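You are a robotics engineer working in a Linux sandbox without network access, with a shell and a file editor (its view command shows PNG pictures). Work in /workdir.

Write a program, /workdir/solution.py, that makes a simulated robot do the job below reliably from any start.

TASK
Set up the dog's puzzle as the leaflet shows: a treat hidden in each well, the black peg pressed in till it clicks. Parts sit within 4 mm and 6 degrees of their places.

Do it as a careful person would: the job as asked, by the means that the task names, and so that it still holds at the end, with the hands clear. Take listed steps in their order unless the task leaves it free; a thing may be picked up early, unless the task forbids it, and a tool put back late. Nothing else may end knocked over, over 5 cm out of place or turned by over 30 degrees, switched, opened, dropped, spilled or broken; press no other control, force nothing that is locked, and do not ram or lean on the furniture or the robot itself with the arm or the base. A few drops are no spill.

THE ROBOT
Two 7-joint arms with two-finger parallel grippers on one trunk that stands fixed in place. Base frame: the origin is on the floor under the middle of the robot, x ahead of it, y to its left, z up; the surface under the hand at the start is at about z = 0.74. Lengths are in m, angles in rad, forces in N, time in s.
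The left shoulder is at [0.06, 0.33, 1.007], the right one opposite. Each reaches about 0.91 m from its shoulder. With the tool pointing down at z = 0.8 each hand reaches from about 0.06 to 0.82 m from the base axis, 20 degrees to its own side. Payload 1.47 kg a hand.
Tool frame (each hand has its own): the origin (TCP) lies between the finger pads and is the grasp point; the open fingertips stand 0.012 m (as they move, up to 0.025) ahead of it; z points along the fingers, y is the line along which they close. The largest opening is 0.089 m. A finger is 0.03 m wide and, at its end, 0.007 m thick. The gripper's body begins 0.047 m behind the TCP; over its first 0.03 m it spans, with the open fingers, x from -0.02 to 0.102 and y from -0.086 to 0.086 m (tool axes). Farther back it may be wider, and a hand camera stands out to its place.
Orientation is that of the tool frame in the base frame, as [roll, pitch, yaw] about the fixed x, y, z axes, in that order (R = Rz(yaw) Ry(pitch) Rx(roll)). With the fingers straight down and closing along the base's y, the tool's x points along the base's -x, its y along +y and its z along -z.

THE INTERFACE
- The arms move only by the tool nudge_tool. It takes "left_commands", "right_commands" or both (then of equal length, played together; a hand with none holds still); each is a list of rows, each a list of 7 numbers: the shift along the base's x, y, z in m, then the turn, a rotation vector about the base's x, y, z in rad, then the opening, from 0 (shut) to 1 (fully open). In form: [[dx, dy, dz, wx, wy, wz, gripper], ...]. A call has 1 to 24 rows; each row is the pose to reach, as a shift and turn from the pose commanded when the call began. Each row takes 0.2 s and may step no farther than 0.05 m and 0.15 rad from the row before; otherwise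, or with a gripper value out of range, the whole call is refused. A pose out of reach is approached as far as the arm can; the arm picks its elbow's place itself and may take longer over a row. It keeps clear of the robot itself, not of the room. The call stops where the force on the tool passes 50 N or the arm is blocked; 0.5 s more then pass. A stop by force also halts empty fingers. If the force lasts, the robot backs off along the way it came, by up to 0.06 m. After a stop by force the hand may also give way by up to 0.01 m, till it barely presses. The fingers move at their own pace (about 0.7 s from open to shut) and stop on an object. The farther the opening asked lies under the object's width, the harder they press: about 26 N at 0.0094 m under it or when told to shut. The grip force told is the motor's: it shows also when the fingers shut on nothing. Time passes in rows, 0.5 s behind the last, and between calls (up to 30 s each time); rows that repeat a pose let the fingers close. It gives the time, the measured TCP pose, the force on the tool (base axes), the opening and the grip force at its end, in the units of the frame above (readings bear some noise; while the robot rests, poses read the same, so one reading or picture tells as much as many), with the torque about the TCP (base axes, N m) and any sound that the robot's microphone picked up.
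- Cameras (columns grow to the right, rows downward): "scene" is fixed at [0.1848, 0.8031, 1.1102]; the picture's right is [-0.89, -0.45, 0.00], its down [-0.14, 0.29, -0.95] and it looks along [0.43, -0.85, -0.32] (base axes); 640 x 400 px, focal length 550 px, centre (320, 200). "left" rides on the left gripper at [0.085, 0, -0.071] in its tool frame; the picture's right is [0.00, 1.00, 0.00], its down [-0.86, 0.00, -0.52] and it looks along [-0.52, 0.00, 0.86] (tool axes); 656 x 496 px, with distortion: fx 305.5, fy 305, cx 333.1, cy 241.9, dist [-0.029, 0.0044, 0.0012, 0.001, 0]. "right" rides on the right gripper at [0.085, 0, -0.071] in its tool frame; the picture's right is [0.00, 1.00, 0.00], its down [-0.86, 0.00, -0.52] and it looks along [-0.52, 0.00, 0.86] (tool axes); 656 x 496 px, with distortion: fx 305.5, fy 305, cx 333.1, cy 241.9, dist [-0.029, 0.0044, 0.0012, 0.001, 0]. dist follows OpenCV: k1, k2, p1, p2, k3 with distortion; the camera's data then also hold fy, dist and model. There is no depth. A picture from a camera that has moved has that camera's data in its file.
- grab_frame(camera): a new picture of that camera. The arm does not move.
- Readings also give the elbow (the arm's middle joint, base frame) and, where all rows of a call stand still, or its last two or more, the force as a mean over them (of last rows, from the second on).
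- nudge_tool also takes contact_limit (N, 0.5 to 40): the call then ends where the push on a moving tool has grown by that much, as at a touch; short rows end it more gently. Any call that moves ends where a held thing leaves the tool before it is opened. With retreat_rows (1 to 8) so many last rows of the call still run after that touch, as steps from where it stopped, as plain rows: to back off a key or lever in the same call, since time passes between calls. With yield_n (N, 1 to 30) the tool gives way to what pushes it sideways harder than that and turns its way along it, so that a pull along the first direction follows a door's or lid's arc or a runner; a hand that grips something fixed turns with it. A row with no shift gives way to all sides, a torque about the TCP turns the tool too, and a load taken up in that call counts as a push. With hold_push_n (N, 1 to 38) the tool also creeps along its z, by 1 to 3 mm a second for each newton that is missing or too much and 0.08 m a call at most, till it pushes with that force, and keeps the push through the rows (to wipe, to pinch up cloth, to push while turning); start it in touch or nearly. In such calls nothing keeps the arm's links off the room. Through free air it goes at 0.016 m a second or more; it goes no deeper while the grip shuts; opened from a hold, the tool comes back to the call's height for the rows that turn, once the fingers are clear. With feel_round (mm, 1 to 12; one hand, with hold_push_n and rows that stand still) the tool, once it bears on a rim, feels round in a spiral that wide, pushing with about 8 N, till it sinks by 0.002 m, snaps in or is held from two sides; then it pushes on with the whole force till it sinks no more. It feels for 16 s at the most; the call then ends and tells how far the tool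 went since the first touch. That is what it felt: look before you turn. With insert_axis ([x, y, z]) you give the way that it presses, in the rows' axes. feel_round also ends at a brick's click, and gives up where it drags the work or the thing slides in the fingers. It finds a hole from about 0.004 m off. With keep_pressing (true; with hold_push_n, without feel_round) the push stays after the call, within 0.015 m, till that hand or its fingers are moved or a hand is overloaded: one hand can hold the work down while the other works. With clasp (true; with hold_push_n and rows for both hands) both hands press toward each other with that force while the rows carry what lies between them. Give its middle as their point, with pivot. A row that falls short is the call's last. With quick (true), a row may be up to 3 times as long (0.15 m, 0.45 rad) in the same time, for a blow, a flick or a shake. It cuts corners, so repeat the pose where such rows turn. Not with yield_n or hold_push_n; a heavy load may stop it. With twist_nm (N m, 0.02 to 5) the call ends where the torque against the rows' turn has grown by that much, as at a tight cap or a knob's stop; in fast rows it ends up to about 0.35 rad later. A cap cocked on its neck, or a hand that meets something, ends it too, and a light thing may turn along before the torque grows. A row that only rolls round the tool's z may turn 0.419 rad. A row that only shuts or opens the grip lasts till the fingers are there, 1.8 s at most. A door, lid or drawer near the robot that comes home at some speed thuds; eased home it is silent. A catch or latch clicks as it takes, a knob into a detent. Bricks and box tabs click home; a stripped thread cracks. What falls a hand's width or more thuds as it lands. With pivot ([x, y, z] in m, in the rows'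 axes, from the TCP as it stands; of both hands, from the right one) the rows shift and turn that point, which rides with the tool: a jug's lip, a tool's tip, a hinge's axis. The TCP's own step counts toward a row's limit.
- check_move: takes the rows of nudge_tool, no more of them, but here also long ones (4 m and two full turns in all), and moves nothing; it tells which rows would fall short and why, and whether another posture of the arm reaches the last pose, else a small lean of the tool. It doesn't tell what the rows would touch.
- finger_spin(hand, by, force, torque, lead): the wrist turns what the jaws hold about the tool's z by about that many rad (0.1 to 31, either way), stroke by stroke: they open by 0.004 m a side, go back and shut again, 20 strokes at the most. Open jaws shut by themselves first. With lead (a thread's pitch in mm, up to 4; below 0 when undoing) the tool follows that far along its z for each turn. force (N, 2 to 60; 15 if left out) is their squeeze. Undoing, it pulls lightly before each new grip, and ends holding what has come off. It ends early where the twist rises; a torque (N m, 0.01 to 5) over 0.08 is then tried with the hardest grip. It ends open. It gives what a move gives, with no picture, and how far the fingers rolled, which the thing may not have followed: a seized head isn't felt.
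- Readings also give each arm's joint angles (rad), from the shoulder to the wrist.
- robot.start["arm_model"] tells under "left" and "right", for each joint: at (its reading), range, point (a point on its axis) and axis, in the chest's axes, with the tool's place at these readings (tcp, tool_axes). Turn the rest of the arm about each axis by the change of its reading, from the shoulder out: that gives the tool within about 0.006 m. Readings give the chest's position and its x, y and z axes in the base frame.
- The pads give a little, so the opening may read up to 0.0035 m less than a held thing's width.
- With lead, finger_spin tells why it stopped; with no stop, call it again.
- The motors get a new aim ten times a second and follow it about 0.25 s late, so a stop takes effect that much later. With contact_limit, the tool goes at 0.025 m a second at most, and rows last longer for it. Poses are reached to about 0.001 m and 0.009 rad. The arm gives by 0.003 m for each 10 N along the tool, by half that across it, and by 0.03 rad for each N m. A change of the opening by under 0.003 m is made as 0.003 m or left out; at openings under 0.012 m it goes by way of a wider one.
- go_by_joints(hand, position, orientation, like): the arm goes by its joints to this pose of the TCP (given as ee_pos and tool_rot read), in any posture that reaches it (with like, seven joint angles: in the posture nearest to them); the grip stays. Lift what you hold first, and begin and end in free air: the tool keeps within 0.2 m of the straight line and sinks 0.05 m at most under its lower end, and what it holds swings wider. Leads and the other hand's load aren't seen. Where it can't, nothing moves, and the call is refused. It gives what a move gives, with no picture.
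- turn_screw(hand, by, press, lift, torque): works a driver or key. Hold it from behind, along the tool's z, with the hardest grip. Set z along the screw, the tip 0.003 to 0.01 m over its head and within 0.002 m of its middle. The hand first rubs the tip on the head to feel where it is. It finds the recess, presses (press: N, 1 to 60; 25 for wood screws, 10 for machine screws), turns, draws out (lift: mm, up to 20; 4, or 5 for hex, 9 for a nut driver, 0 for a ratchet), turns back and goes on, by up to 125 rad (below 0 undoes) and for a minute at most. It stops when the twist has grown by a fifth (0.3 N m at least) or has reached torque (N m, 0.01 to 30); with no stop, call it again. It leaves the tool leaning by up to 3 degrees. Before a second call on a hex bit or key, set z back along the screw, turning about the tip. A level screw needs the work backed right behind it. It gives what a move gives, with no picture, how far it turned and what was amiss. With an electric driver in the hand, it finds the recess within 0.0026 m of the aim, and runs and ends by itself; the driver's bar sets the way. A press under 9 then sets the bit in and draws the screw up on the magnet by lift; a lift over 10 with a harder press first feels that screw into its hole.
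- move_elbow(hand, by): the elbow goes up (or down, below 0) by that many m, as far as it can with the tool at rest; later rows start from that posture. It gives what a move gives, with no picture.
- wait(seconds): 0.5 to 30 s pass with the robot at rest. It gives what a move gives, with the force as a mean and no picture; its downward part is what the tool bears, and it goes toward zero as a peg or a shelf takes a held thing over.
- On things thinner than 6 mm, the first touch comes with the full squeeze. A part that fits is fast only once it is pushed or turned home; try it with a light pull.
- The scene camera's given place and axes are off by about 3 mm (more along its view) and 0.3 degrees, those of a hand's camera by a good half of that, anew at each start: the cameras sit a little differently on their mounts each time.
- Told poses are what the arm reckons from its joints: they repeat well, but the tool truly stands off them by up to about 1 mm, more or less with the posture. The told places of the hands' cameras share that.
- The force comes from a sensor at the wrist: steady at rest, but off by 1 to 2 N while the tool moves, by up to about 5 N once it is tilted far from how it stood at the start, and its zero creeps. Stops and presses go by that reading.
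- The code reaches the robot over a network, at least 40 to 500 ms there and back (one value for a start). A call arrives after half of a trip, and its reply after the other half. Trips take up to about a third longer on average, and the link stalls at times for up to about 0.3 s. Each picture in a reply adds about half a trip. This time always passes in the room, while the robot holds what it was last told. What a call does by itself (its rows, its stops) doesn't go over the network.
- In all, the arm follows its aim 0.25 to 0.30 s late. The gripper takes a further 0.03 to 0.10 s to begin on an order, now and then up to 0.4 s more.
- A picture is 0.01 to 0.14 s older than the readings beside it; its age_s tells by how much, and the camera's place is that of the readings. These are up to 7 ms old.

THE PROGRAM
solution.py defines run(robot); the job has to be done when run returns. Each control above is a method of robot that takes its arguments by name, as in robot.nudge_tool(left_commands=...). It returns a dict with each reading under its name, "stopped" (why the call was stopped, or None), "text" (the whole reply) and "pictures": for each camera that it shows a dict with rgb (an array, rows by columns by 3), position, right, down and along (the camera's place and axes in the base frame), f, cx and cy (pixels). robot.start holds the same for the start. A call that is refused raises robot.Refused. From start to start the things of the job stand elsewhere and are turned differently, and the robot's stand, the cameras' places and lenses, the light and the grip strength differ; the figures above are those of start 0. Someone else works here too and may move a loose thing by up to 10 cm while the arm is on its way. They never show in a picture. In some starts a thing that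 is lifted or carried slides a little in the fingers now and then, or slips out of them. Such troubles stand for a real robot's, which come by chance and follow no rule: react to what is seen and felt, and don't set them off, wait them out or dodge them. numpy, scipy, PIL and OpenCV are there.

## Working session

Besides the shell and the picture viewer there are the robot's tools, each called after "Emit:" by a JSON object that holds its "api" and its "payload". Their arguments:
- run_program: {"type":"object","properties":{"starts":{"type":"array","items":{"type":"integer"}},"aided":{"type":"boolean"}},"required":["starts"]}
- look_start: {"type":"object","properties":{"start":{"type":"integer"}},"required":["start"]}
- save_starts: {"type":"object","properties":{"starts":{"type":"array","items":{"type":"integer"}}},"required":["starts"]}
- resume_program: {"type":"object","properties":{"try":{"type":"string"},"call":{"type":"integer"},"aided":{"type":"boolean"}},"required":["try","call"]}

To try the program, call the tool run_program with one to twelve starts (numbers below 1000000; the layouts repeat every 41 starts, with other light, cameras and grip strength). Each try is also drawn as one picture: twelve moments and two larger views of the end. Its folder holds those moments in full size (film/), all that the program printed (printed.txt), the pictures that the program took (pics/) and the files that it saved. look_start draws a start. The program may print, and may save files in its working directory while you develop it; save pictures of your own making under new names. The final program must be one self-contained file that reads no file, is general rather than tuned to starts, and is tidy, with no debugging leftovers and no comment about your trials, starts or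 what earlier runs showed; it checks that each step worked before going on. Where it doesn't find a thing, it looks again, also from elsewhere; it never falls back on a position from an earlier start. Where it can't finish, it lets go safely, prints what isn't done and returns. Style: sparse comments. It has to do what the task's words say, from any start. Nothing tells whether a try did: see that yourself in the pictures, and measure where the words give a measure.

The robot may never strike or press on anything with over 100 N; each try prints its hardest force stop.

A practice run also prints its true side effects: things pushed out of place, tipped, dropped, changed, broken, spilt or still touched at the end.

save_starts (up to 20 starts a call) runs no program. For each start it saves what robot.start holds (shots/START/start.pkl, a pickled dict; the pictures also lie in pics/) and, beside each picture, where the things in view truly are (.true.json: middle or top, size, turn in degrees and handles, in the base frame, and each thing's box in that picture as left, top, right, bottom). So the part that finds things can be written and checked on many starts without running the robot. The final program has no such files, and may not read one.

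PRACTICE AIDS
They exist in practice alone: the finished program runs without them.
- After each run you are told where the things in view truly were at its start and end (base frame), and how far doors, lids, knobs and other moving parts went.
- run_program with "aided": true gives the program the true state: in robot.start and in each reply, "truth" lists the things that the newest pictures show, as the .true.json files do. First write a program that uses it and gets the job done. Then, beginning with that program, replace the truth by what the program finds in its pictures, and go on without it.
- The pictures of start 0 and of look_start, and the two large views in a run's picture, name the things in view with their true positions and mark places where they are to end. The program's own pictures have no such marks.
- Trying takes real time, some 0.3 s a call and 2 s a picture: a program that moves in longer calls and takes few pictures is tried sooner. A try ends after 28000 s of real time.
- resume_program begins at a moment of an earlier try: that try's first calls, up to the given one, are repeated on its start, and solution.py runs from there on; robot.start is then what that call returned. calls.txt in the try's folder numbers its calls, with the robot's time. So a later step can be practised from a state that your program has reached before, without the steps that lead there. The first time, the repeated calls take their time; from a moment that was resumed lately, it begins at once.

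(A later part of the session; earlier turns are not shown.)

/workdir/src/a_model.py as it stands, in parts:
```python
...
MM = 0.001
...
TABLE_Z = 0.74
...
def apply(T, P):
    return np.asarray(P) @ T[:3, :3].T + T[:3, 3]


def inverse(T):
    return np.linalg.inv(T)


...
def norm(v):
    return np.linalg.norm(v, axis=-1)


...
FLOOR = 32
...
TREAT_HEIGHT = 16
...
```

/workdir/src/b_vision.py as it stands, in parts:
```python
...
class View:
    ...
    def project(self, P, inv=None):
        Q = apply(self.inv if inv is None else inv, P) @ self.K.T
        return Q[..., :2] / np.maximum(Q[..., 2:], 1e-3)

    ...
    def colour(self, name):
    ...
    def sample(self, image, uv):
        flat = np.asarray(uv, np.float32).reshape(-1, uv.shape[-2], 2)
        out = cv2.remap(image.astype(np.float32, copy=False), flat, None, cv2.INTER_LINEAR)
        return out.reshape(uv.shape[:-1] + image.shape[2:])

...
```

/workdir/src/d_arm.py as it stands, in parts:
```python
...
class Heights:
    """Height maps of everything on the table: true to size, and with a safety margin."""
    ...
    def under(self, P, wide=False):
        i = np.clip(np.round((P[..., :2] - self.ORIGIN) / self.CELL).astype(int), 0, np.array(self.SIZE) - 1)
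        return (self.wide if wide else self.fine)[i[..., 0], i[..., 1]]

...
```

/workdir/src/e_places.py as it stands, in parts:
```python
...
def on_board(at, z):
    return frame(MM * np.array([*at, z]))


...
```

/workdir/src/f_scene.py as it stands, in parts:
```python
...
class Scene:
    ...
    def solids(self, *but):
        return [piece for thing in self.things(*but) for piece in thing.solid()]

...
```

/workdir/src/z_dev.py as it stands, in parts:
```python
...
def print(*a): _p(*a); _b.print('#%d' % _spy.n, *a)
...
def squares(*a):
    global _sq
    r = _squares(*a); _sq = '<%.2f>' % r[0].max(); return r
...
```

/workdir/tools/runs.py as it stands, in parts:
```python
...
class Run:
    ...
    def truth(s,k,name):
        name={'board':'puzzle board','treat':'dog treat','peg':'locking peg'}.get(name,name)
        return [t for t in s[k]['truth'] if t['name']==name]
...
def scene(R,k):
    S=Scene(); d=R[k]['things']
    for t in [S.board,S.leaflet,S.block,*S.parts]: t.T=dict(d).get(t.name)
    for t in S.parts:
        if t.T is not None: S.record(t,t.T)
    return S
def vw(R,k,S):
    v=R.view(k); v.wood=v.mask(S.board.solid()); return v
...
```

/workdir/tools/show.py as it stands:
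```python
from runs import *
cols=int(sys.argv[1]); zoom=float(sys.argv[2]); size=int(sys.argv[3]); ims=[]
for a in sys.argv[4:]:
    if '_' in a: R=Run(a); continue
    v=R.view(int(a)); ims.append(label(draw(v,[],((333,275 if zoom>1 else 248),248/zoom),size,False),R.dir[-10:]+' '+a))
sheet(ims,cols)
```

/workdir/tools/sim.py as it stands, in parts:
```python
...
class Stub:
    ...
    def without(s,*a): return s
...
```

```bash
cd /workdir; cat src/b_vision.py src/c_search.py
```

```text
# ---------------------------------------------------------------- pictures

def ramp(x, middle, width):
    return np.clip((x - middle) / width + 0.5, 0, 1)


class View:
    """An undistorted hand-camera picture with the table's grey scaled to 1."""

    def __init__(self, picture, tool, opening, mount, grey):
        self.K = np.array([[picture["f"], 0, picture["cx"]],
                           [0, picture.get("fy", picture["f"]), picture["cy"]], [0, 0, 1]])
        rgb = cv2.undistort(picture["rgb"].astype(np.float32), self.K, np.array(picture.get("dist", [0.0] * 5)))
        self.size = rgb.shape[:2]
        self.tool, self.told = tool, frame(picture["position"])
        self.told[:3, :3] = np.array([picture["right"], picture["down"], picture["along"]]).T
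        self.remount(mount)
        self.scale = picture["f"] / (self.T[2, 3] - TABLE_Z)
        self.hidden = self.mask([apply(tool, piece) for piece in finger_pieces(opening)], 4)
        self.hidden[-int(0.1 * self.size[0]):] = True
        self.grey = self.table_grey(rgb) if grey is None else grey
        self.rgb = cv2.GaussianBlur(rgb / self.grey.astype(np.float32), (0, 0), 0.9)
        self.hsv = cv2.cvtColor(self.rgb, cv2.COLOR_RGB2HSV)
        self.wood, self.maps = np.zeros(self.size, bool), {}

    def remount(self, mount):
        self.T = self.told @ frame(mount[:3], mount[3:])
        self.inv = inverse(self.T)

    def without(self, pieces, grow=3):
        """The same picture with the pieces blanked out."""
        view = copy.copy(self)
        view.hidden = self.hidden | self.mask(pieces, grow)
        return view

    def table_grey(self, rgb):
        uv = np.mgrid[4:self.size[1]:6, 4:self.size[0]:6].reshape(2, -1).T
        P = self.on_plane(uv, TABLE_Z)
        uv = uv[(abs(P[:, 0] - 0.53) < 0.3) & (abs(P[:, 1]) < 0.53) & ~self.hidden[uv[:, 1], uv[:, 0]]]
        seen = rgb[uv[:, 1], uv[:, 0]]
        return np.median(seen[np.ptp(seen, axis=1) < 0.3 * seen.max(1)], axis=0)

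    def project(self, P, inv=None):
        Q = apply(self.inv if inv is None else inv, P) @ self.K.T
        return Q[..., :2] / np.maximum(Q[..., 2:], 1e-3)

    def rays(self, uv):
        return (np.c_[np.atleast_2d(uv), np.ones(len(np.atleast_2d(uv)))] @ inverse(self.K).T) @ self.T[:3, :3].T

    def on_plane(self, uv, z):
        d = self.rays(uv)
        return self.T[:3, 3] + d * (z - self.T[2, 3]) / np.minimum(d[:, 2:], -1e-3)

    def hull(self, piece):
        piece = piece[apply(self.inv, piece)[:, 2] > 0.015]
        if len(piece) < 3:
            return piece[:0], np.zeros((0, 2))
        uv = self.project(piece)
        order = cv2.convexHull(uv.astype(np.float32), returnPoints=False).ravel()
        return piece[order], uv[order]

    def mask(self, pieces, grow=0):
        mask = np.zeros(self.size, np.uint8)
        for piece in pieces:
            uv = self.hull(piece)[1]
            if len(uv) > 2:
                corners = np.round(uv * 8).astype(np.int32)
                cv2.fillConvexPoly(mask, corners, 1, cv2.LINE_8, 3)
                if grow:
                    cv2.polylines(mask, [corners], True, 1, 2 * grow, cv2.LINE_8, 3)
        return mask.astype(bool)

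    def colour(self, name):
        if name not in self.maps:
            h, s, v = cv2.split(self.hsv)
            if name == "black":         # against the board, only its lack of colour tells it from shadow
                gloss, body = (np.ones([int(size * self.scale) | 1] * 2) for size in (0.007, 0.035))
                matt = cv2.morphologyEx(v, cv2.MORPH_OPEN, gloss)
                around = cv2.morphologyEx(matt, cv2.MORPH_CLOSE, body) + 0.01
                self.maps[name] = (ramp(-s * v / (v + 0.1), -0.18, 0.12)
                                   * np.where(self.wood, 1, ramp(-matt / around, -0.62, 0.36)))
            elif name == "dark":
                self.maps[name] = ramp(-v, -0.5, 0.5)
            elif name == "paper":
                self.maps[name] = ramp(v, 1.25, 0.4) * ramp(-s, -0.2, 0.1)
            else:
                hue, span, least, most = COLOURS[name]
                if name == "orange":        # gloss pales it, but it stays redder than wood
                    s = np.maximum(s, self.rgb[..., 0] - self.rgb[..., 1] + 0.29)
                self.maps[name] = (ramp(-abs(wrap(h - hue, 360)), -span, 0.5 * span) * ramp(s, least, 0.14)
                                   * ramp(-s, -most, 0.1) * ramp(v, 0.14, 0.1))
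        return self.maps[name]

    def sample(self, image, uv):
        flat = np.asarray(uv, np.float32).reshape(-1, uv.shape[-2], 2)
        out = cv2.remap(image.astype(np.float32, copy=False), flat, None, cv2.INTER_LINEAR)
        return out.reshape(uv.shape[:-1] + image.shape[2:])

    def free(self, uv):
        u, v = np.moveaxis(np.round(uv).astype(int), -1, 0)
        ok = (u > 3) & (v > 3) & (u < self.size[1] - 4) & (v < self.size[0] - 4)
        ok[ok] = ~self.hidden[v[ok], u[ok]]
        return ok

    def outline(self, pieces, spacing):
        """Points on the silhouette of the pieces, and its outward normals in the picture."""
        hulls = [hull for hull in map(self.hull, pieces) if len(hull[0]) > 2]
        sides = []
        for _, uv in hulls:
            edge = np.roll(uv, -1, 0) - uv
            normal = edge[:, ::-1] * (1, -1) / (norm(edge)[:, None] + 1e-9)
            sides.append((normal, (normal * uv).sum(1)))
        points, normals = [np.zeros((0, 3))], [np.zeros((0, 2))]
        for i, (P, _) in enumerate(hulls):
            edge = np.roll(P, -1, 0) - P
            ends = np.cumsum(norm(edge))
            s = np.arange(spacing / 2, ends[-1], spacing)
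            k = np.searchsorted(ends, s)
            Q, n = P[k] + edge[k] * (1 - (ends[k] - s) / norm(edge)[k])[:, None], sides[i][0][k]
            beside = self.project(Q) + 1.5 * n
            keep = np.ones(len(Q), bool)
            for j, (normal, offset) in enumerate(sides):
                if j != i:
                    keep &= (beside @ normal.T - offset).max(1) > 0
            points.append(Q[keep])
            normals.append(n[keep])
        return np.vstack(points), np.vstack(normals)

    def edges(self, thing, T, reach):
        """Rows of model point, normal, matching picture edge and its strength."""
        found = [np.zeros((0, 8))]
        steps = np.arange(-reach - 3, reach + 4)
        spacing = {"board": 2.5, "leaflet": 5}.get(thing.kind, 0.8) * MM
        for colour, side, pieces in thing.outlines:
            P, n = self.outline([apply(T, piece) for piece in pieces], spacing)
            uv = self.project(P)
            keep = self.free(uv)
            P, n, uv = P[keep], n[keep], uv[keep]
            if not len(P):
                continue
            line = uv[:, None] + steps[:, None] * n[:, None]
            inside, rgb = self.sample(self.colour(colour), line), self.sample(self.rgb, line)
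            change = rgb[:, 4:-2] - rgb[:, 2:-4]
            slope = norm(change - 0.8 * change.mean(-1, keepdims=True))
            drop = np.maximum(side * (inside[:, :-6] + inside[:, 1:-5] - inside[:, 5:-1] - inside[:, 6:]) / 2, 0)
            if colour == "black":
                bare = self.sample(self.wood, uv) < 0.5
                slope[bare] = np.maximum(change[bare].mean(-1), 0) / (rgb[bare, 3:-3].mean(-1) + 0.1)
                drop[bare] = np.minimum(2.5 * slope[bare], 1) * ramp(inside[bare, :-6], 0.2, 0.4)
            drop *= self.free(line[:, 3:-3])
            score = slope * drop * np.exp(-0.5 * (steps[3:-3] / reach) ** 2)
            rows, k = np.arange(len(P)), np.clip(score.argmax(1), 1, 2 * reach - 1)
            a, b, c = slope[rows, k - 1], slope[rows, k], slope[rows, k + 1]
            shift = k - reach + np.clip((c - a) / np.maximum(4 * b - 2 * a - 2 * c, 1e-6), -1, 1)
            found.append(np.c_[apply(inverse(T), P), n, uv + shift[:, None] * n, drop[rows, k]])
        return np.vstack(found)

    def misfit(self, edges, T, inv=None):
        return ((self.project(apply(T, edges[:, :3]), inv) - edges[:, 5:7]) * edges[:, 3:5]).sum(1)


def robust_step(residuals, x, spread, weights, scale):
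    """Reweighted Gauss-Newton on pixel residuals, with x held near zero by its spread."""
    free = np.flatnonzero(spread)
    r = residuals(x)
    J = np.stack([(residuals(x + 1e-5 * np.eye(len(x))[i]) - r) / 1e-5 for i in free], 1)
    prior, step = 1 / spread[free] ** 2, np.zeros(len(free))
    for _ in range(3):
        w = 0.25 * weights / (1 + ((r + J @ step) / scale) ** 2)
        step = -np.linalg.solve(J.T @ (J * w[:, None]) + np.diag(prior), J.T @ (w * r) + prior * x[free])
    x = x.copy()
    x[free] += step
    return x


FLAT = (0.02, 0.02, 0.0007, 0, 0, 0.5)
LEVEL = (0.02, 0.02, 0.01, 0, 0, 0.5)
LOOSE = (0.02, 0.02, 0.02, 0.5, 0.5, 0.5)


def fit(thing, T, views, spread=FLAT, reaches=(10, 6, 4, 3), about=None):
    """Refines a pose by its outlines; returns it with the share of them that match."""
    about = frame(apply(T, thing.middle)) if about is None else about
    rest = inverse(about) @ T
    x, spread = np.zeros(6), np.array(spread, float)

    def pose(x):
        return about @ frame(x[:3], x[3:]) @ rest

    def residuals(x):
        return np.concatenate([view.misfit(e, pose(x)) for view, e in zip(views, edges)])

    for reach in reaches:
        edges = [view.edges(thing, pose(x), reach) for view in views]
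        weights = np.concatenate([e[:, 7] for e in edges])
        if len(weights) < 12:
            return T, 0.0
        x = robust_step(residuals, x, spread, weights, reach / 4)
    return pose(x), np.mean((abs(residuals(x)) < 1.5) & (weights > 0.25))


def support(board, T, view):
    """The share of matching edges among those that fix the board along, or across, its length."""
    edges = view.edges(board, T, 3)
    misfit = view.misfit(edges, T)
    good = (abs(misfit) < 2) & (edges[:, 7] > 0.2)
    say = [(view.misfit(edges, T @ frame(step)) - misfit) ** 2 for step in MM * np.eye(3)[:2]]
    return min(weight[good].sum() / (weight.sum() + 10) for weight in say)


def calibrate(board, views):
    """Fits the camera's seat on its mount together with the board; returns the seat and the match."""
    spread = np.array([0.02, 0.02, 0, 0, 0, 0.2, 0.002, 0.002, 0.003, 0.003, 0.003, 0.003])
    x = np.zeros(12)

    def pose(x):
        return levelled(board.T) @ frame(x[:3], x[3:6])

    def residuals(x):
        seat = frame(x[6:9], x[9:])
        return np.concatenate([v.misfit(e, pose(x), inverse(v.told @ seat)) for v, e in zip(views, edges)])

    for reach in (12, 8, 5, 3, 3):
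        edges = [view.edges(board, pose(x), reach) for view in views]
        weights = np.concatenate([e[:, 7] for e in edges])
        x = robust_step(residuals, x, spread, 0.2 * weights, reach / 4)
        for view in views:
            view.remount(x[6:])
    return x[6:], min(np.mean((abs(v.misfit(e, pose(x))) < 1.5) & (e[:, 7] > 0.25)) if len(e) else 0
                      for v, e in zip(views, edges))


# ---------------------------------------------------------------- finding things

def spot_board(view):
    """The board's likeliest pose by its three coloured rings, as (score, pose)."""
    cell = 0.003
    x, y = np.meshgrid(np.arange(0.15, 0.95, cell), np.arange(-0.6, 0.6, cell), indexing="ij")
    uv = view.project(np.stack([x, y, 0 * x + TABLE_Z + FLOOR * MM], -1))
    r = np.hypot(*np.mgrid[-15:16, -15:16]) * cell / MM
    ring, around = abs(r - 31) < 3, (abs(r - 22) < 3) | (abs(r - 40) < 3)
    kernel = (ring / ring.sum() - around / around.sum()).astype(np.float32)
    match = {c: cv2.filter2D(view.sample(view.colour(c) * ~view.hidden, uv), -1, kernel) for c in ROUND_WELLS}
    best, found = 0.0, None
    for yaw in np.radians(np.arange(0, 360, 2.0)):
        turn = frame(w=UP * yaw)[:2, :2]
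        total = sum(np.roll(match[c], -np.round(turn @ at * MM / cell).astype(int), (0, 1))
                    for c, at in ROUND_WELLS.items())
        k = np.unravel_index(total.argmax(), total.shape)
        if total[k] > best:
            best, found = total[k], frame((x[k], y[k], TABLE_Z), UP * yaw)
    return best, found


def spot_leaflet(views):
    """The leaflet's pose from the white rim of its lower half, or None."""
    rim = [(6, y, 0, -1) for y in np.linspace(-195, 195, 14)]
    rim += [(s, 202 * k, k, 0) for s in np.linspace(15, 150, 10) for k in (-1, 1)]
    s, y, sideways, upward = np.array(rim).T
    inner = MM * np.c_[0.5 * s, y, 0.87 * s]
    outer = inner + 22 * MM * np.c_[0.5 * upward, sideways, 0.87 * upward]
    feet = np.array([(x, y, TABLE_Z) for x in np.arange(0.7, 1.0, 0.007) for y in np.arange(-0.4, 0.4, 0.01)])
    best, found = 8, None
    for yaw in np.radians(np.arange(-21, 22, 3.0)):
        total = np.zeros(len(feet))
        for view in views:
            a, b = (view.project(feet[:, None] + apply(frame(w=UP * yaw), P)) for P in (inner, outer))
            paper = view.colour("paper")
            total += (view.free(a) * view.free(b) * (view.sample(paper, a) - view.sample(paper, b))).sum(1)
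        if total.max() > best:
            best, found = total.max(), frame(feet[total.argmax()], UP * yaw)
    return found


def resting(thing, turn):
    """The thing's pose, so turned, on a level surface at z = 0 with its middle over the origin."""
    T = frame(-apply(turn, thing.middle)) @ turn
    T[2, 3] -= apply(T, thing.points)[:, 2].min()
    return T


def leaning(towards, by):
    return frame(w=UP * towards) @ frame(w=(0, by, 0))


def resting_poses(thing):
    around = np.arange({"peg": 8, "slider": 4, "lid": 1}.get(thing.kind, 2)) * PI / 4
    return [resting(thing, leaning(yaw, PEG_LEAN if thing.kind == "peg" else 0)) for yaw in around]


def overlap(thing, T, views):
    """How well the thing's silhouettes and the patches of its colour there agree, from 0 to 1."""
    common = either = 0
    for view in views:
        inside, near = (view.mask(thing.solid(T), grow) & ~view.hidden for grow in (0, 5))
        colour = view.colour(thing.colour)
        common, either = common + colour[inside].sum(), either + inside.sum() + colour[near & ~inside].sum()
    return common / max(either, 60)


def in_sight(thing, T, view):
    return view.free(view.project(apply(T, thing.points))).mean()


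def patches(view, colour, thinnest):
    """Size and middle, in pixels, of the colour's patches that are at least so thick."""
    mask = ((view.colour(colour) > 0.5) & ~view.hidden).astype(np.uint8)
    mask = cv2.morphologyEx(mask, cv2.MORPH_CLOSE, np.ones((3, 3)))
    thin = int(thinnest * view.scale) | 1
    mask = cv2.morphologyEx(mask, cv2.MORPH_OPEN, cv2.getStructuringElement(cv2.MORPH_ELLIPSE, (thin, thin)))
    _, _, stats, middles = cv2.connectedComponentsWithStats(mask)
    return [(area, uv) for area, uv in zip(stats[1:, 4], middles[1:]) if area >= 25]


def glimpses(thing, view, level, thinnest=0.0):
    """Places, so many mm over the table, where a patch has the thing's colour and size, with its area."""
    lying = resting_poses(thing)[0]
    height = apply(lying, thing.points)[:, 2].mean()
    for area, uv in patches(view, thing.colour, thinnest):
        there = frame(view.on_plane(uv, TABLE_Z + level * MM + height)[0] - height * UP)
        if on_table(there[:3, 3]) and 0.35 < area / max(view.mask(thing.solid(there @ lying)).sum(), 1) < 2.6:
            yield there, area


def spot(thing, view):
    """Poses at which the picture shows such a thing resting on the table, as (score, pose), best first."""
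    found = []
    for there, area in glimpses(thing, view, DISH_FLOOR if thing.kind == "treat" else 0):
        reach = int(np.clip(0.2 * np.sqrt(area), 4, 14))
        score, T = best_fit(thing, [there @ T for T in resting_poses(thing)], [view], FLAT, (reach, reach, 4, 3))
        found.append((score * in_sight(thing, T, view), T))
    return sorted((pair for pair in found if pair[0] > 0.3), key=lambda pair: -pair[0])


def carve(thing, views, near):
    """Likely poses of a thing near a point, however it is turned: they fill what has its colour in all pictures."""
    cells = grid(*[(-90, 90)] * 3, [61] * 3)
    shown = 1.0 * (near[2] + cells[:, 2] > TABLE_Z)
    for view in views:
        uv = view.project(near + cells).reshape(61, -1, 2)
        shown *= np.where(view.free(uv), 0.1 + 0.9 * view.sample(view.colour(thing.colour), uv), 0.5).ravel()
    places = np.argsort(-gaussian_filter(shown.reshape(61, 61, 61), 2).ravel() * (norm(cells) < 0.05))[:400]
    body = grid(*zip(thing.points.min(0) / MM, thing.points.max(0) / MM), [9] * 3)
    body = body[np.any([Delaunay(piece).find_simplex(body) >= 0 for piece in thing.pieces], 0)]
    found = []
    for turn in Rotation.random(800, np.random.default_rng(0)).as_rotvec():
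        T = frame(w=turn) @ frame(-body.mean(0))
        filled = shown[places[:, None] + np.round(apply(T, body) / 0.003).astype(int) @ (61 * 61, 61, 1)].mean(1)
        found.append((filled.max(), frame(near + cells[places[filled.argmax()]]) @ T))
    poses, found = [], [T for _, T in sorted(found, key=lambda pair: -pair[0])[:120]]
    for T in sorted(found, key=lambda T: -overlap(thing, T, views)):
        if len(poses) < 6 and all(T[:3, 2] @ other[:3, 2] < 0.94 for other in poses):
            poses.append(T)
    return poses + [T @ frame(w=UP * PI / 2) for T in poses if thing.kind == "slider"]


def best_fit(thing, starts, views, spread, reaches):
    """The best of the fits that don't sink into the table, as (score, pose)."""
    best = (0.0, starts[0])
    for start in starts:
        T, share = fit(thing, start, views, spread, reaches)
        if share > max(best[0], 0.2) and apply(T, thing.points)[:, 2].min() > TABLE_Z - 0.005:
            best = max(best, (share * overlap(thing, T, views), T), key=lambda pair: pair[0])
    return best


def squares(view, T, span):
    """How well an even, sharp-edged square like a treat's top shows at each mm of a plane: scores, yaws, places."""
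    x, y = np.mgrid[-span[0] - 12:span[0] + 13, -span[1] - 12:span[1] + 13]
    places = MM * np.stack([x, y, 0 * x], -1)
    image = np.log(view.sample(view.rgb, view.project(apply(T, places))) + 0.04)
    u, v = np.mgrid[-12:13, -12:13]
    yaws, sides = np.arange(60) * PI / 30, []
    for yaw in yaws:
        out, along = u * np.cos(yaw) + v * np.sin(yaw), v * np.cos(yaw) - u * np.sin(yaw)
        inner, outer = (np.maximum(1 - abs(out - d), 0) * (abs(along) < 5.5) for d in (7, 9.8))
        sides.append(norm(cv2.filter2D(image, -1, inner / inner.sum() - outer / outer.sum())))
    weakest = np.array(sides).reshape(4, 15, *x.shape).min(0)
    mean, power = (cv2.blur(image ** n, (11, 11)) for n in (1, 2))
    scores = weakest.max(0) - np.sqrt(np.maximum(power - mean ** 2, 0).sum(-1))
    return [result[12:-12, 12:-12] for result in (scores, yaws[weakest.argmax(0)], places)]


def on_table(p):
    return 0.2 < p[0] < 1.03 and -0.68 < p[1] < 0.6
```

```bash
cd /workdir/tools; grep -n -A70 "DEV DROP treat" ../runs/028_start108/log.txt | cut -c1-200 | head -120; python show.py 3 1 420 028_start108 58 59 60 61 62 63
```

```text
361:#259 t530 l hover<set_down  [616.7  67.1 852.1] F [0.5, -0.4, -0.1] op 12.9/0 {'stopped': 'DEV DROP treat'} [ 0.74  0.64 -0.38  1.54  0.26  1.02 -1.02]
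362-#260 t532 l grip<hover  [616.7  67.2 852.1] F [0.4, -0.6, -0.2] op 12.9/0  
363-Trying again: the treat slipped out of the fingers
364-#261 t534 l view_of<check_well  [583.5 101.  843.6] F [0.1, -0.3, 0.0] op 88.3/0  
365-#262 LOOK 58 left view_of<check_well
366-    track_board (0.87) {0.91} board [589.06 -44.17 763.02] yaw 105.6 lean 0.0 | err [ 1.06 -0.17  0.02] yaw 106.0 tilt 0
367-    holds_treat False blue <0.09>
368-#263 t536 l view_of<count_treats  [588.8 106.1 911.8] F [0.2, -0.4, -0.1] op 88.8/0  
369-#264 LOOK 59 left view_of<count_treats
370-#265 t539 l park<view_of  [359.5 460.  999.3] F [0.0, -0.7, -0.3] op 88.3/0  [ 0.3  -0.62 -0.58  2.41 -0.34  1.3  -1.08]
371-#266 t541 l swing_to<park {'hand': 'left'} [360.1 460.  999. ] F [0.2, -0.4, -0.1] op 88.3/0  [-0.41 -0.51 -0.    2.42 -0.    1.23 -1.41]
372-#267 t544 r view_of<count_treats  [ 611.1 -157.3  913.1] F [0.4, 0.2, 0.2] op 88.8/0  
373-#268 LOOK 60 right view_of<count_treats
374-#269 t547 r view_of<count_treats  [ 468.9 -111.4  913.6] F [0.1, 0.4, 0.1] op 88.8/0  
375-#270 LOOK 61 right view_of<count_treats
376-#271 t550 r park<view_of  [ 359.7 -460.3 1000. ] F [0.3, 0.3, 0.0] op 88.8/0  
377-#272 t553 l view_of<count_treats  [566.7  89.2 913.5] F [0.2, -0.1, -0.4] op 88.3/0  [-0.04  0.18  0.45  2.12  0.28  0.54 -0.81]
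378-#273 t555 l swing_to<view_of {'hand': 'left'} [567.   89.7 913.2] F [0.0, -0.3, 0.0] op 88.3/0  [ 0.39  0.17  0.01  2.11  0.42  0.57 -0.92]
379-#274 LOOK 62 left view_of<count_treats
380-    note_stray <0.76> []
381-#275 t564 l view_of<count_treats  [ 416.8  251.5 1001.7] F [-0.1, -0.6, -0.2] op 88.8/0  
382-#276 LOOK 63 left view_of<count_treats
383-#277 t567 l view_of<count_treats  [ 735.   226.4 1001.1] F [0.1, -0.4, -0.2] op 88.3/0  
384-#278 LOOK 64 left view_of<count_treats
385-#279 t571 l park<view_of  [359.  459.7 999.7] F [0.2, -0.4, -0.5] op 88.3/0  
386-#280 t575 r view_of<count_treats  [ 734.9 -303.  1000.9] F [0.5, 0.4, 0.2] op 88.8/0  
387-#281 LOOK 65 right view_of<count_treats
388-#282 t579 r view_of<count_treats  [ 405.5 -347.1 1002.3] F [0.6, 0.2, 0.1] op 88.8/0  
389-#283 LOOK 66 right view_of<count_treats
390-#284 t582 r view_of<count_treats  [ 510.4  -72.1 1001.3] F [0.3, 0.2, 0.1] op 88.8/0  
391-#285 LOOK 67 right view_of<count_treats
392-#286 t586 r park<view_of  [ 360.  -460.  1000.2] F [0.3, 0.5, 0.0] op 88.8/0  
393-#287 t588 l view_of<count_treats  [ 355.9  430.7 1002. ] F [-0.1, -0.3, -0.3] op 88.3/0  
394-#288 LOOK 68 left view_of<count_treats
395-#289 t590 l park<view_of  [ 360.3  459.9 1000.3] F [-0.1, -0.6, -0.4] op 88.3/0  
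396-#290 t592 r view_of<count_treats  [ 557.3 -504.4 1001.4] F [0.6, 0.2, 0.2] op 88.8/0  
397-#291 LOOK 69 right view_of<count_treats
398-#292 t595 r park<view_of  [ 359.5 -460.1 1000.6] F [0.1, 0.5, 0.0] op 88.8/0  
399-#293 t598 l view_of<check_well  [606.  108.2 842.9] F [0.0, -0.3, -0.4] op 88.3/0  
400-#294 LOOK 70 left view_of<check_well
401-    track_board (0.89) {0.92} board [588.98 -43.89 763.04] yaw 105.6 lean 0.0 | err [0.98 0.11 0.04] yaw 106.0 tilt 0
402-    holds_treat False blue <0.06>
403-    count_treats ['blue', 'green', 'orange', 'purple', 'red', 'yellow'] 0
404-    plan left blue lid cost 0.58 [ 0.48  0.2   0.79 -1.83  0.    0.  ]
405-#295 t603 l take<bring  [484.1 195.8 836.3] F [0.1, -0.4, -0.5] op 44.4/0  
406-#296 LOOK 71 left take<bring
407-    sight True [0.96] blue lid [484.76 196.15 758.22] yaw -0.7 lean 0.0 | err [ 0.76  1.15 -0.78] yaw 77.0 tilt 0
408-#297 t605 l take<bring  [485.2 196.2 807. ] F [0.0, -0.2, -0.4] op 44.4/0  
409-#298 t607 l take<bring {'contact_limit': 4} [485.  196.5 784.5] F [0.0, -0.3, -0.4] op 44.4/0  
410-#299 t608 l grip<take  [485.  196.5 784.6] F [0.2, -0.4, 0.0] op 20.7/28  
411-#300 t611 l bring<cover {'contact_limit': 8} [485.2 197.3 814.9] F [0.0, -0.3, -0.4] op 20.7/28  
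412-#301 t614 l hover<set_down  [611.7  61.3 843.8] F [0.2, -0.3, -0.7] op 20.7/28  
413-#302 LOOK 72 left hover<set_down
414-    sight_load (0.88) grip [-0.05 -0.41 12.55] axis [ 0.01  0.01 -1.  ] blue lid [612.21  61.11 817.75] yaw -15.8 lean 0.5 | err [ 1.21  1.11 -1.25] yaw 62.0 tilt 1
415-    track_board (0.96) {0.96} board [589.04 -43.94 763.01] yaw 105.7 lean 0.0 | err [1.04 0.06 0.01] yaw 106.0 tilt 0
416-#303 t615 l set_down<bring  [611.1  61.  821.3] F [0.3, -0.4, -0.6] op 20.7/28  
417-#304 t618 l set_down<bring {'contact_limit': 4} [611.5  61.8 813.9] F [0.0, -0.5, -0.6] op 20.7/28 {'stopped': 'stopped in row 7 (left hand): the force on the tool changed by as much as was asked'
418-#305 t618 l grip<set_down  [611.7  61.9 814. ] F [0.0, -0.4, -0.7] op 20.7/28  
419-#306 t634 l set_down<bring {'hold_push_n': 8, 'insert_axis': [0, 0, -1], 'feel_round': 4} [611.6  62.1 808.3] F [-0.8, 0.0, 1.6] op 20.7/28 {'stopped': 'stopped in row 3 (left hand): it sank and b
420-#307 t635 l set_down<bring  [611.7  61.7 810. ] F [0.1, -0.6, -0.9] op 20.7/28  
421-#308 t637 l grip<release  [611.7  61.8 810.1] F [0.0, -0.4, -0.6] op 28.1/0  
422-#309 t639 l rise<release  [612.3  61.1 870.1] F [0.1, -0.4, -0.5] op 28.1/0  
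423-#310 LOOK 73 left cover<next_step
424-    track_board (0.96) {0.97} board [588.24 -44.18 763.27] yaw 105.9 lean 0.0 | err [ 0.24 -0.18  0.27] yaw 106.0 tilt 0
425-    lid_shows True blue lid [610.37  60.87 784.77] yaw 105.9 lean 0.0 | err [ 0.37 -0.13  0.77] yaw 63.0 tilt 0
426-    plan left yellow lid cost 0.56 [ 0.62  0.36  0.79 -1.57  0.    0.  ]
427-#311 t644 l take<bring  [624.8 359.8 835.7] F [0.2, -0.2, -0.2] op 43.9/0  
428-#312 LOOK 74 left take<bring
429-    sight True [0.96] yellow lid [622.55 359.55 758.35] yaw 1.2 lean 0.0 | err [ 0.55  1.55 -0.65] yaw 120.0 tilt 0
430-#313 t645 l take<bring  [622.4 359.5 806.7] F [0.1, 0.0, -0.4] op 43.9/0  
431-#314 t647 l take<bring {'contact_limit': 4} [622.5 359.  784.3] F [0.2, -0.4, -0.5] op 43.9/0  
```

View /workdir/view/a.png

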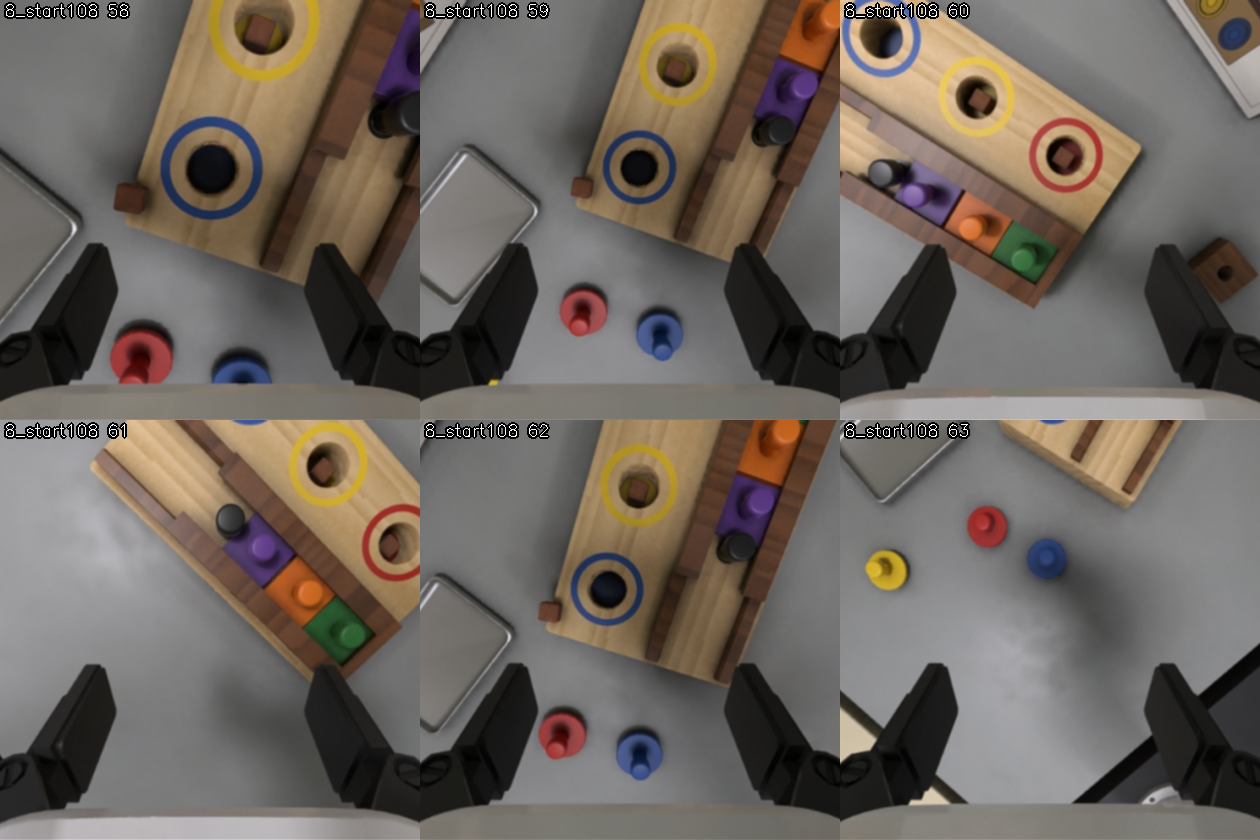

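```bash
cd /workdir/tools; grep -l note_stray *.py; grep -c note_stray ../runs/*/log.txt | grep -v ':0'; grep -h -B1 -A1 "note_stray" ../runs/02[2-8]*/log.txt | cut -c1-170 | head -80; for f in $(grep -l note_stray *.py); do echo "== $f"; cat $f; done
```

```text
../runs/015_start12/log.txt:2
../runs/015_start13/log.txt:7
../runs/019_start54/log.txt:2
../runs/019_start57/log.txt:1
../runs/021_start59/log.txt:1
../runs/022_start46/log.txt:1
../runs/028_start108/log.txt:1
#256 LOOK 61 right view_of<count_treats
    note_stray <0.64> ['treat [ 411.05 -190.77  780.24] yaw -66.5 lean 0.0 | err [0.05 0.23 0.24] yaw -57.0 tilt 0']
    count_treats ['green', 'orange', 'purple'] 3
--
#274 LOOK 62 left view_of<count_treats
    note_stray <0.76> []
#275 t564 l view_of<count_treats  [ 416.8  251.5 1001.7] F [-0.1, -0.6, -0.2] op 88.8/0  
```

```bash
cd /workdir/tools; for r in 015_start12 015_start13 019_start54 019_start57 021_start59 022_start46 028_start108; do echo == $r; grep -B12 "note_stray" ../runs/$r/log.txt | grep -E "LOOK|note_stray" | cut -c1-150; done; ls ../runs | tr '\n' ' '
```

```text
== 015_start12
#79 LOOK 25 right view_of<check_well
#81 LOOK 26 right view_of<check_well
#84 LOOK 27 right view_of<count_treats
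    note_strays <1.00> ['treat [510.5   19.21 780.19] yaw -46.7 lean 0.0 | err [-19.5   91.21 -13.81] yaw -87.0 tilt 0']
#90 LOOK 30 right view_of<check_well
#92 LOOK 31 right view_of<check_well
#96 LOOK 32 left view_of<count_treats
    note_strays <1.60> ['treat [531.54 -70.57 794.36] yaw -88.7 lean 0.0 | err [1.54 1.43 0.36] yaw -87.0 tilt 0']
== 015_start13
#230 LOOK 47 left view_of<check_well
#232 LOOK 48 left view_of<check_well
#235 LOOK 49 right view_of<count_treats
    note_strays <0.71> ['treat [532.61 -34.57 780.22] yaw -10.1 lean 0.0 | err [-81.39 -28.57 -13.78] yaw -153.0 tilt 0']
#243 LOOK 51 right view_of<check_well
#245 LOOK 52 right view_of<check_well
#247 LOOK 53 right view_of<count_treats
    note_strays <0.71> ['treat [ 676.31 -224.32  780.1 ] yaw -28.2 lean 0.0 | err [  30.31 -124.32   25.1 ] yaw -92.0 tilt 0']
#255 LOOK 55 right view_of<check_well
#257 LOOK 56 right view_of<count_treats
    note_strays <1.04> ['treat [ 622.08 -246.1   780.19] yaw -46.1 lean 0.0 | err [ -23.92 -146.1    25.19] yaw -92.0 tilt 0']
#266 LOOK 58 right view_of<check_well
#268 LOOK 59 right view_of<count_treats
    note_strays <0.77> ['treat [547.77 -55.7  780.12] yaw -58.1 lean 0.0 | err [-66.23 -49.7  -13.88] yaw -153.0 tilt 0']
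#272 LOOK 61 right view_of<check_well
#274 LOOK 62 right view_of<check_well
#276 LOOK 63 right view_of<count_treats
    note_strays <0.70> ['treat [663.13  24.28 794.05] yaw -70.1 lean 0.0 | err [18.13 23.28 39.05] yaw -81.0 tilt 0']
#287 LOOK 65 right view_of<check_well
#290 LOOK 66 left view_of<count_treats
    note_strays <0.66> ['treat [572.57 -33.66 780.54] yaw -10.2 lean 0.0 | err [-41.43 -27.66 -13.46] yaw -153.0 tilt 0']
#299 LOOK 68 right view_of<check_well
#302 LOOK 69 right view_of<check_well
#304 LOOK 70 right view_of<count_treats
    note_strays <0.72> ['treat [534.98   2.9  780.4 ] yaw -10.1 lean 0.0 | err [-79.02   8.9  -13.6 ] yaw -153.0 tilt 0']
== 019_start54
#50 LOOK 17 right view_of<count_treats
#53 LOOK 18 right view_of<count_treats
#55 LOOK 19 right view_of<count_treats
#57 LOOK 20 right view_of<count_treats
    note_stray <0.53> ['treat [669.99   1.84 794.28] yaw -22.0 lean 0.0 | err [ 0.99 -0.16  0.28] yaw -144.0 tilt 0']
#245 LOOK 55 left view_of<check_well
#248 LOOK 56 right view_of<count_treats
#250 LOOK 57 right view_of<count_treats
#252 LOOK 58 right view_of<count_treats
#254 LOOK 59 right view_of<count_treats
    note_stray <1.09> ['treat [593.2  -31.58 780.24] yaw -3.9 lean 0.0 | err [ 0.2  -1.58  0.24] yaw 92.0 tilt 90']
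== 019_start57
#231 LOOK 50 right view_of<count_treats
#233 LOOK 51 right view_of<count_treats
#235 LOOK 52 right view_of<count_treats
#237 LOOK 53 right view_of<count_treats
    note_stray <0.46> ['treat [529.1   17.28 780.13] yaw -133.5 lean 0.0 | err [ 2.1  -0.72  0.13] yaw -144.0 tilt 0']
== 021_start59
#64 LOOK 20 left view_of<count_treats
#67 LOOK 21 right view_of<count_treats
#70 LOOK 22 left view_of<count_treats
#74 LOOK 23 right view_of<count_treats
    note_stray <0.65> ['treat [576.82  65.49 786.87] yaw 21.6 lean 0.0 | err [-1.18  1.49 -7.13] yaw -68.0 tilt 0']
== 022_start46
#250 LOOK 58 right view_of<count_treats
#252 LOOK 59 right view_of<count_treats
#254 LOOK 60 right view_of<count_treats
#256 LOOK 61 right view_of<count_treats
    note_stray <0.64> ['treat [ 411.05 -190.77  780.24] yaw -66.5 lean 0.0 | err [0.05 0.23 0.24] yaw -57.0 tilt 0']
== 028_start108
#264 LOOK 59 left view_of<count_treats
#268 LOOK 60 right view_of<count_treats
#270 LOOK 61 right view_of<count_treats
#274 LOOK 62 left view_of<count_treats
    note_stray <0.76> []
002_start1 003_start0 004_start0 005_start0 006_start0 007_start0 007_start1 007_start2 008_start2 009_start2 010_start2 011_start0 011_start1 011_start2 011_start3 012_start0 013_start1 013_start10 013_start4 013_start5 013_start6 013_start7 013_start8 013_start9 014_start1 014_start10 014_start11 014_start4 014_start5 014_start6 014_start8 014_start9 015_start12 015_start13 015_start14 015_start15 015_start16 015_start17 015_start18 015_start19 016_start2 017_start12 017_start18 017_start19 017_start4 017_start45 017_start7 018_start41 018_start42 018_start44 018_start46 018_start47 018_start49 018_start50 018_start52 019_start53 019_start54 019_start55 019_start56 019_start57 019_start58 019_start59 019_start60 020_start41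 020_start45 020_start48 020_start55 020_start59 020_start60 021_start42 021_start43 021_start44 021_start59 022_start46 022_start47 022_start49 022_start50 022_start51 022_start52 022_start53 022_start54 023_start20 023_start21 023_start22 023_start23 023_start24 023_start25 023_start26 023_start27 023_start28 023_start29 024_start20 024_start24 024_start25 024_start26 025_start20 026_start20 027_start103 027_start105 027_start107 027_start20 027_start24 027_start61 027_start65 027_start70 028_start104 028_start108 028_start109 028_start110 028_start143 028_start147 028_start45 028_start61 
```

```bash
cd /workdir/tools; cat > t41.py <<'E'
from runs import *
cases=[('019_start54',17),('019_start54',56),('019_start57',50),('021_start59',20),('022_start46',58),('028_start108',59)]
for name,k in cases:
    R=Run(name); S=scene(R,k+3); views=[vw(R,j,S) for j in range(k,k+4)]
    tr=np.array([t['centre'] for j in range(k,k+4) for t in R.truth(j,'treat') if t['centre'][2]>.77 ])
    tr=np.array([t for t in tr if (abs(apply(inverse(S.board.T),t)[:2])<(.16,.105)).all()])
    ground=Heights([S.board,*S.riding]); others=S.solids(S.board,*S.parts)
    browns=[cv2.blur(v.colour("brown")*~v.without(others).hidden,(11,11)) for v in views]
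    out={}
    for level in (FLOOR,39,46):
        top=S.board.T@on_board((0,0),level+TREAT_HEIGHT)
        scores,yaws,(places,*_)=zip(*(squares(v,top,(154,99)) for v in views))
        P=apply(top,places)
        scores=np.array(scores)*[v.sample(b,v.project(P))>.7 for v,b in zip(views,browns)]
        free=np.array([v.free(v.project(P)) for v in views])
        ok=(abs(ground.under(P)+TREAT_HEIGHT*MM-top[2,3])<.008)
        okw=ok|((level==FLOOR)&(ground.under(P)<TABLE_Z+.001))
        near=(norm(P[...,None,:2]-tr[:,:2])<.012).any(-1)
        med=np.nan_to_num(np.nanmedian(np.where(free,scores,np.nan),0))
        for n,a in (('med3',np.median(scores[1:],0)*ok),('2nd',np.sort(scores,0)[-2]*okw),('nanmed',med*okw*(free.sum(0)>1))):
            o=out.setdefault(n,[0,0]); o[0]=max(o[0],a[near].max()); o[1]=max(o[1],a[~near].max())
    print(name,k,apply(inverse(S.board.T),tr[0])*1000,{n:np.round(o,2).tolist() for n,o in out.items()},'cover2 %.2f'%(free.sum(0)>1).mean(),'cover1 %.2f'%(free.sum(0)>0).mean(), 'three: %.2f'%(free[1:].sum(0)>1).mean())
E
python t41.py 2>&1 | grep -v Warn
```

```text
  med=np.nan_to_num(np.nanmedian(np.where(free,scores,np.nan),0))
019_start54 17 [-108.19   69.01   53.72] {'med3': [0.27000001072883606, 0.10999999940395355], '2nd': [0.27000001072883606, 0.10999999940395355], 'nanmed': [0.27000001072883606, 0.10999999940395355]} cover2 0.94 cover1 1.00 three: 0.93
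019_start54 56 [-78.58  -8.14  39.76] {'med3': [0.3400000035762787, 0.14000000059604645], '2nd': [0.4300000071525574, 0.14000000059604645], 'nanmed': [0.3799999952316284, 0.14000000059604645]} cover2 0.99 cover1 1.00 three: 0.93
019_start57 50 [-55.5  -80.63  39.87] {'med3': [0.5199999809265137, 0.15000000596046448], '2nd': [0.6700000166893005, 0.15000000596046448], 'nanmed': [0.6700000166893005, 0.12999999523162842]} cover2 0.98 cover1 1.00 three: 0.74
021_start59 20 [35.55 74.18 54.13] {'med3': [0.23000000417232513, 0.05000000074505806], '2nd': [0.23000000417232513, 0.11999999731779099], 'nanmed': [0.23000000417232513, 0.05999999865889549]} cover2 0.93 cover1 1.00 three: 0.84
022_start46 58 [ 42.22 -43.07  39.76] {'med3': [0.5600000023841858, 0.14000000059604645], '2nd': [0.5600000023841858, 0.1599999964237213], 'nanmed': [0.5400000214576721, 0.15000000596046448]} cover2 0.95 cover1 1.00 three: 0.93
028_start108 59 [129.37 -91.2   39.98] {'med3': [0.0, 0.07], '2nd': [0.41999998688697815, 0.25999999046325684], 'nanmed': [0.4699999988079071, 0.5099999904632568]} cover2 0.94 cover1 1.00 three: 0.84
```

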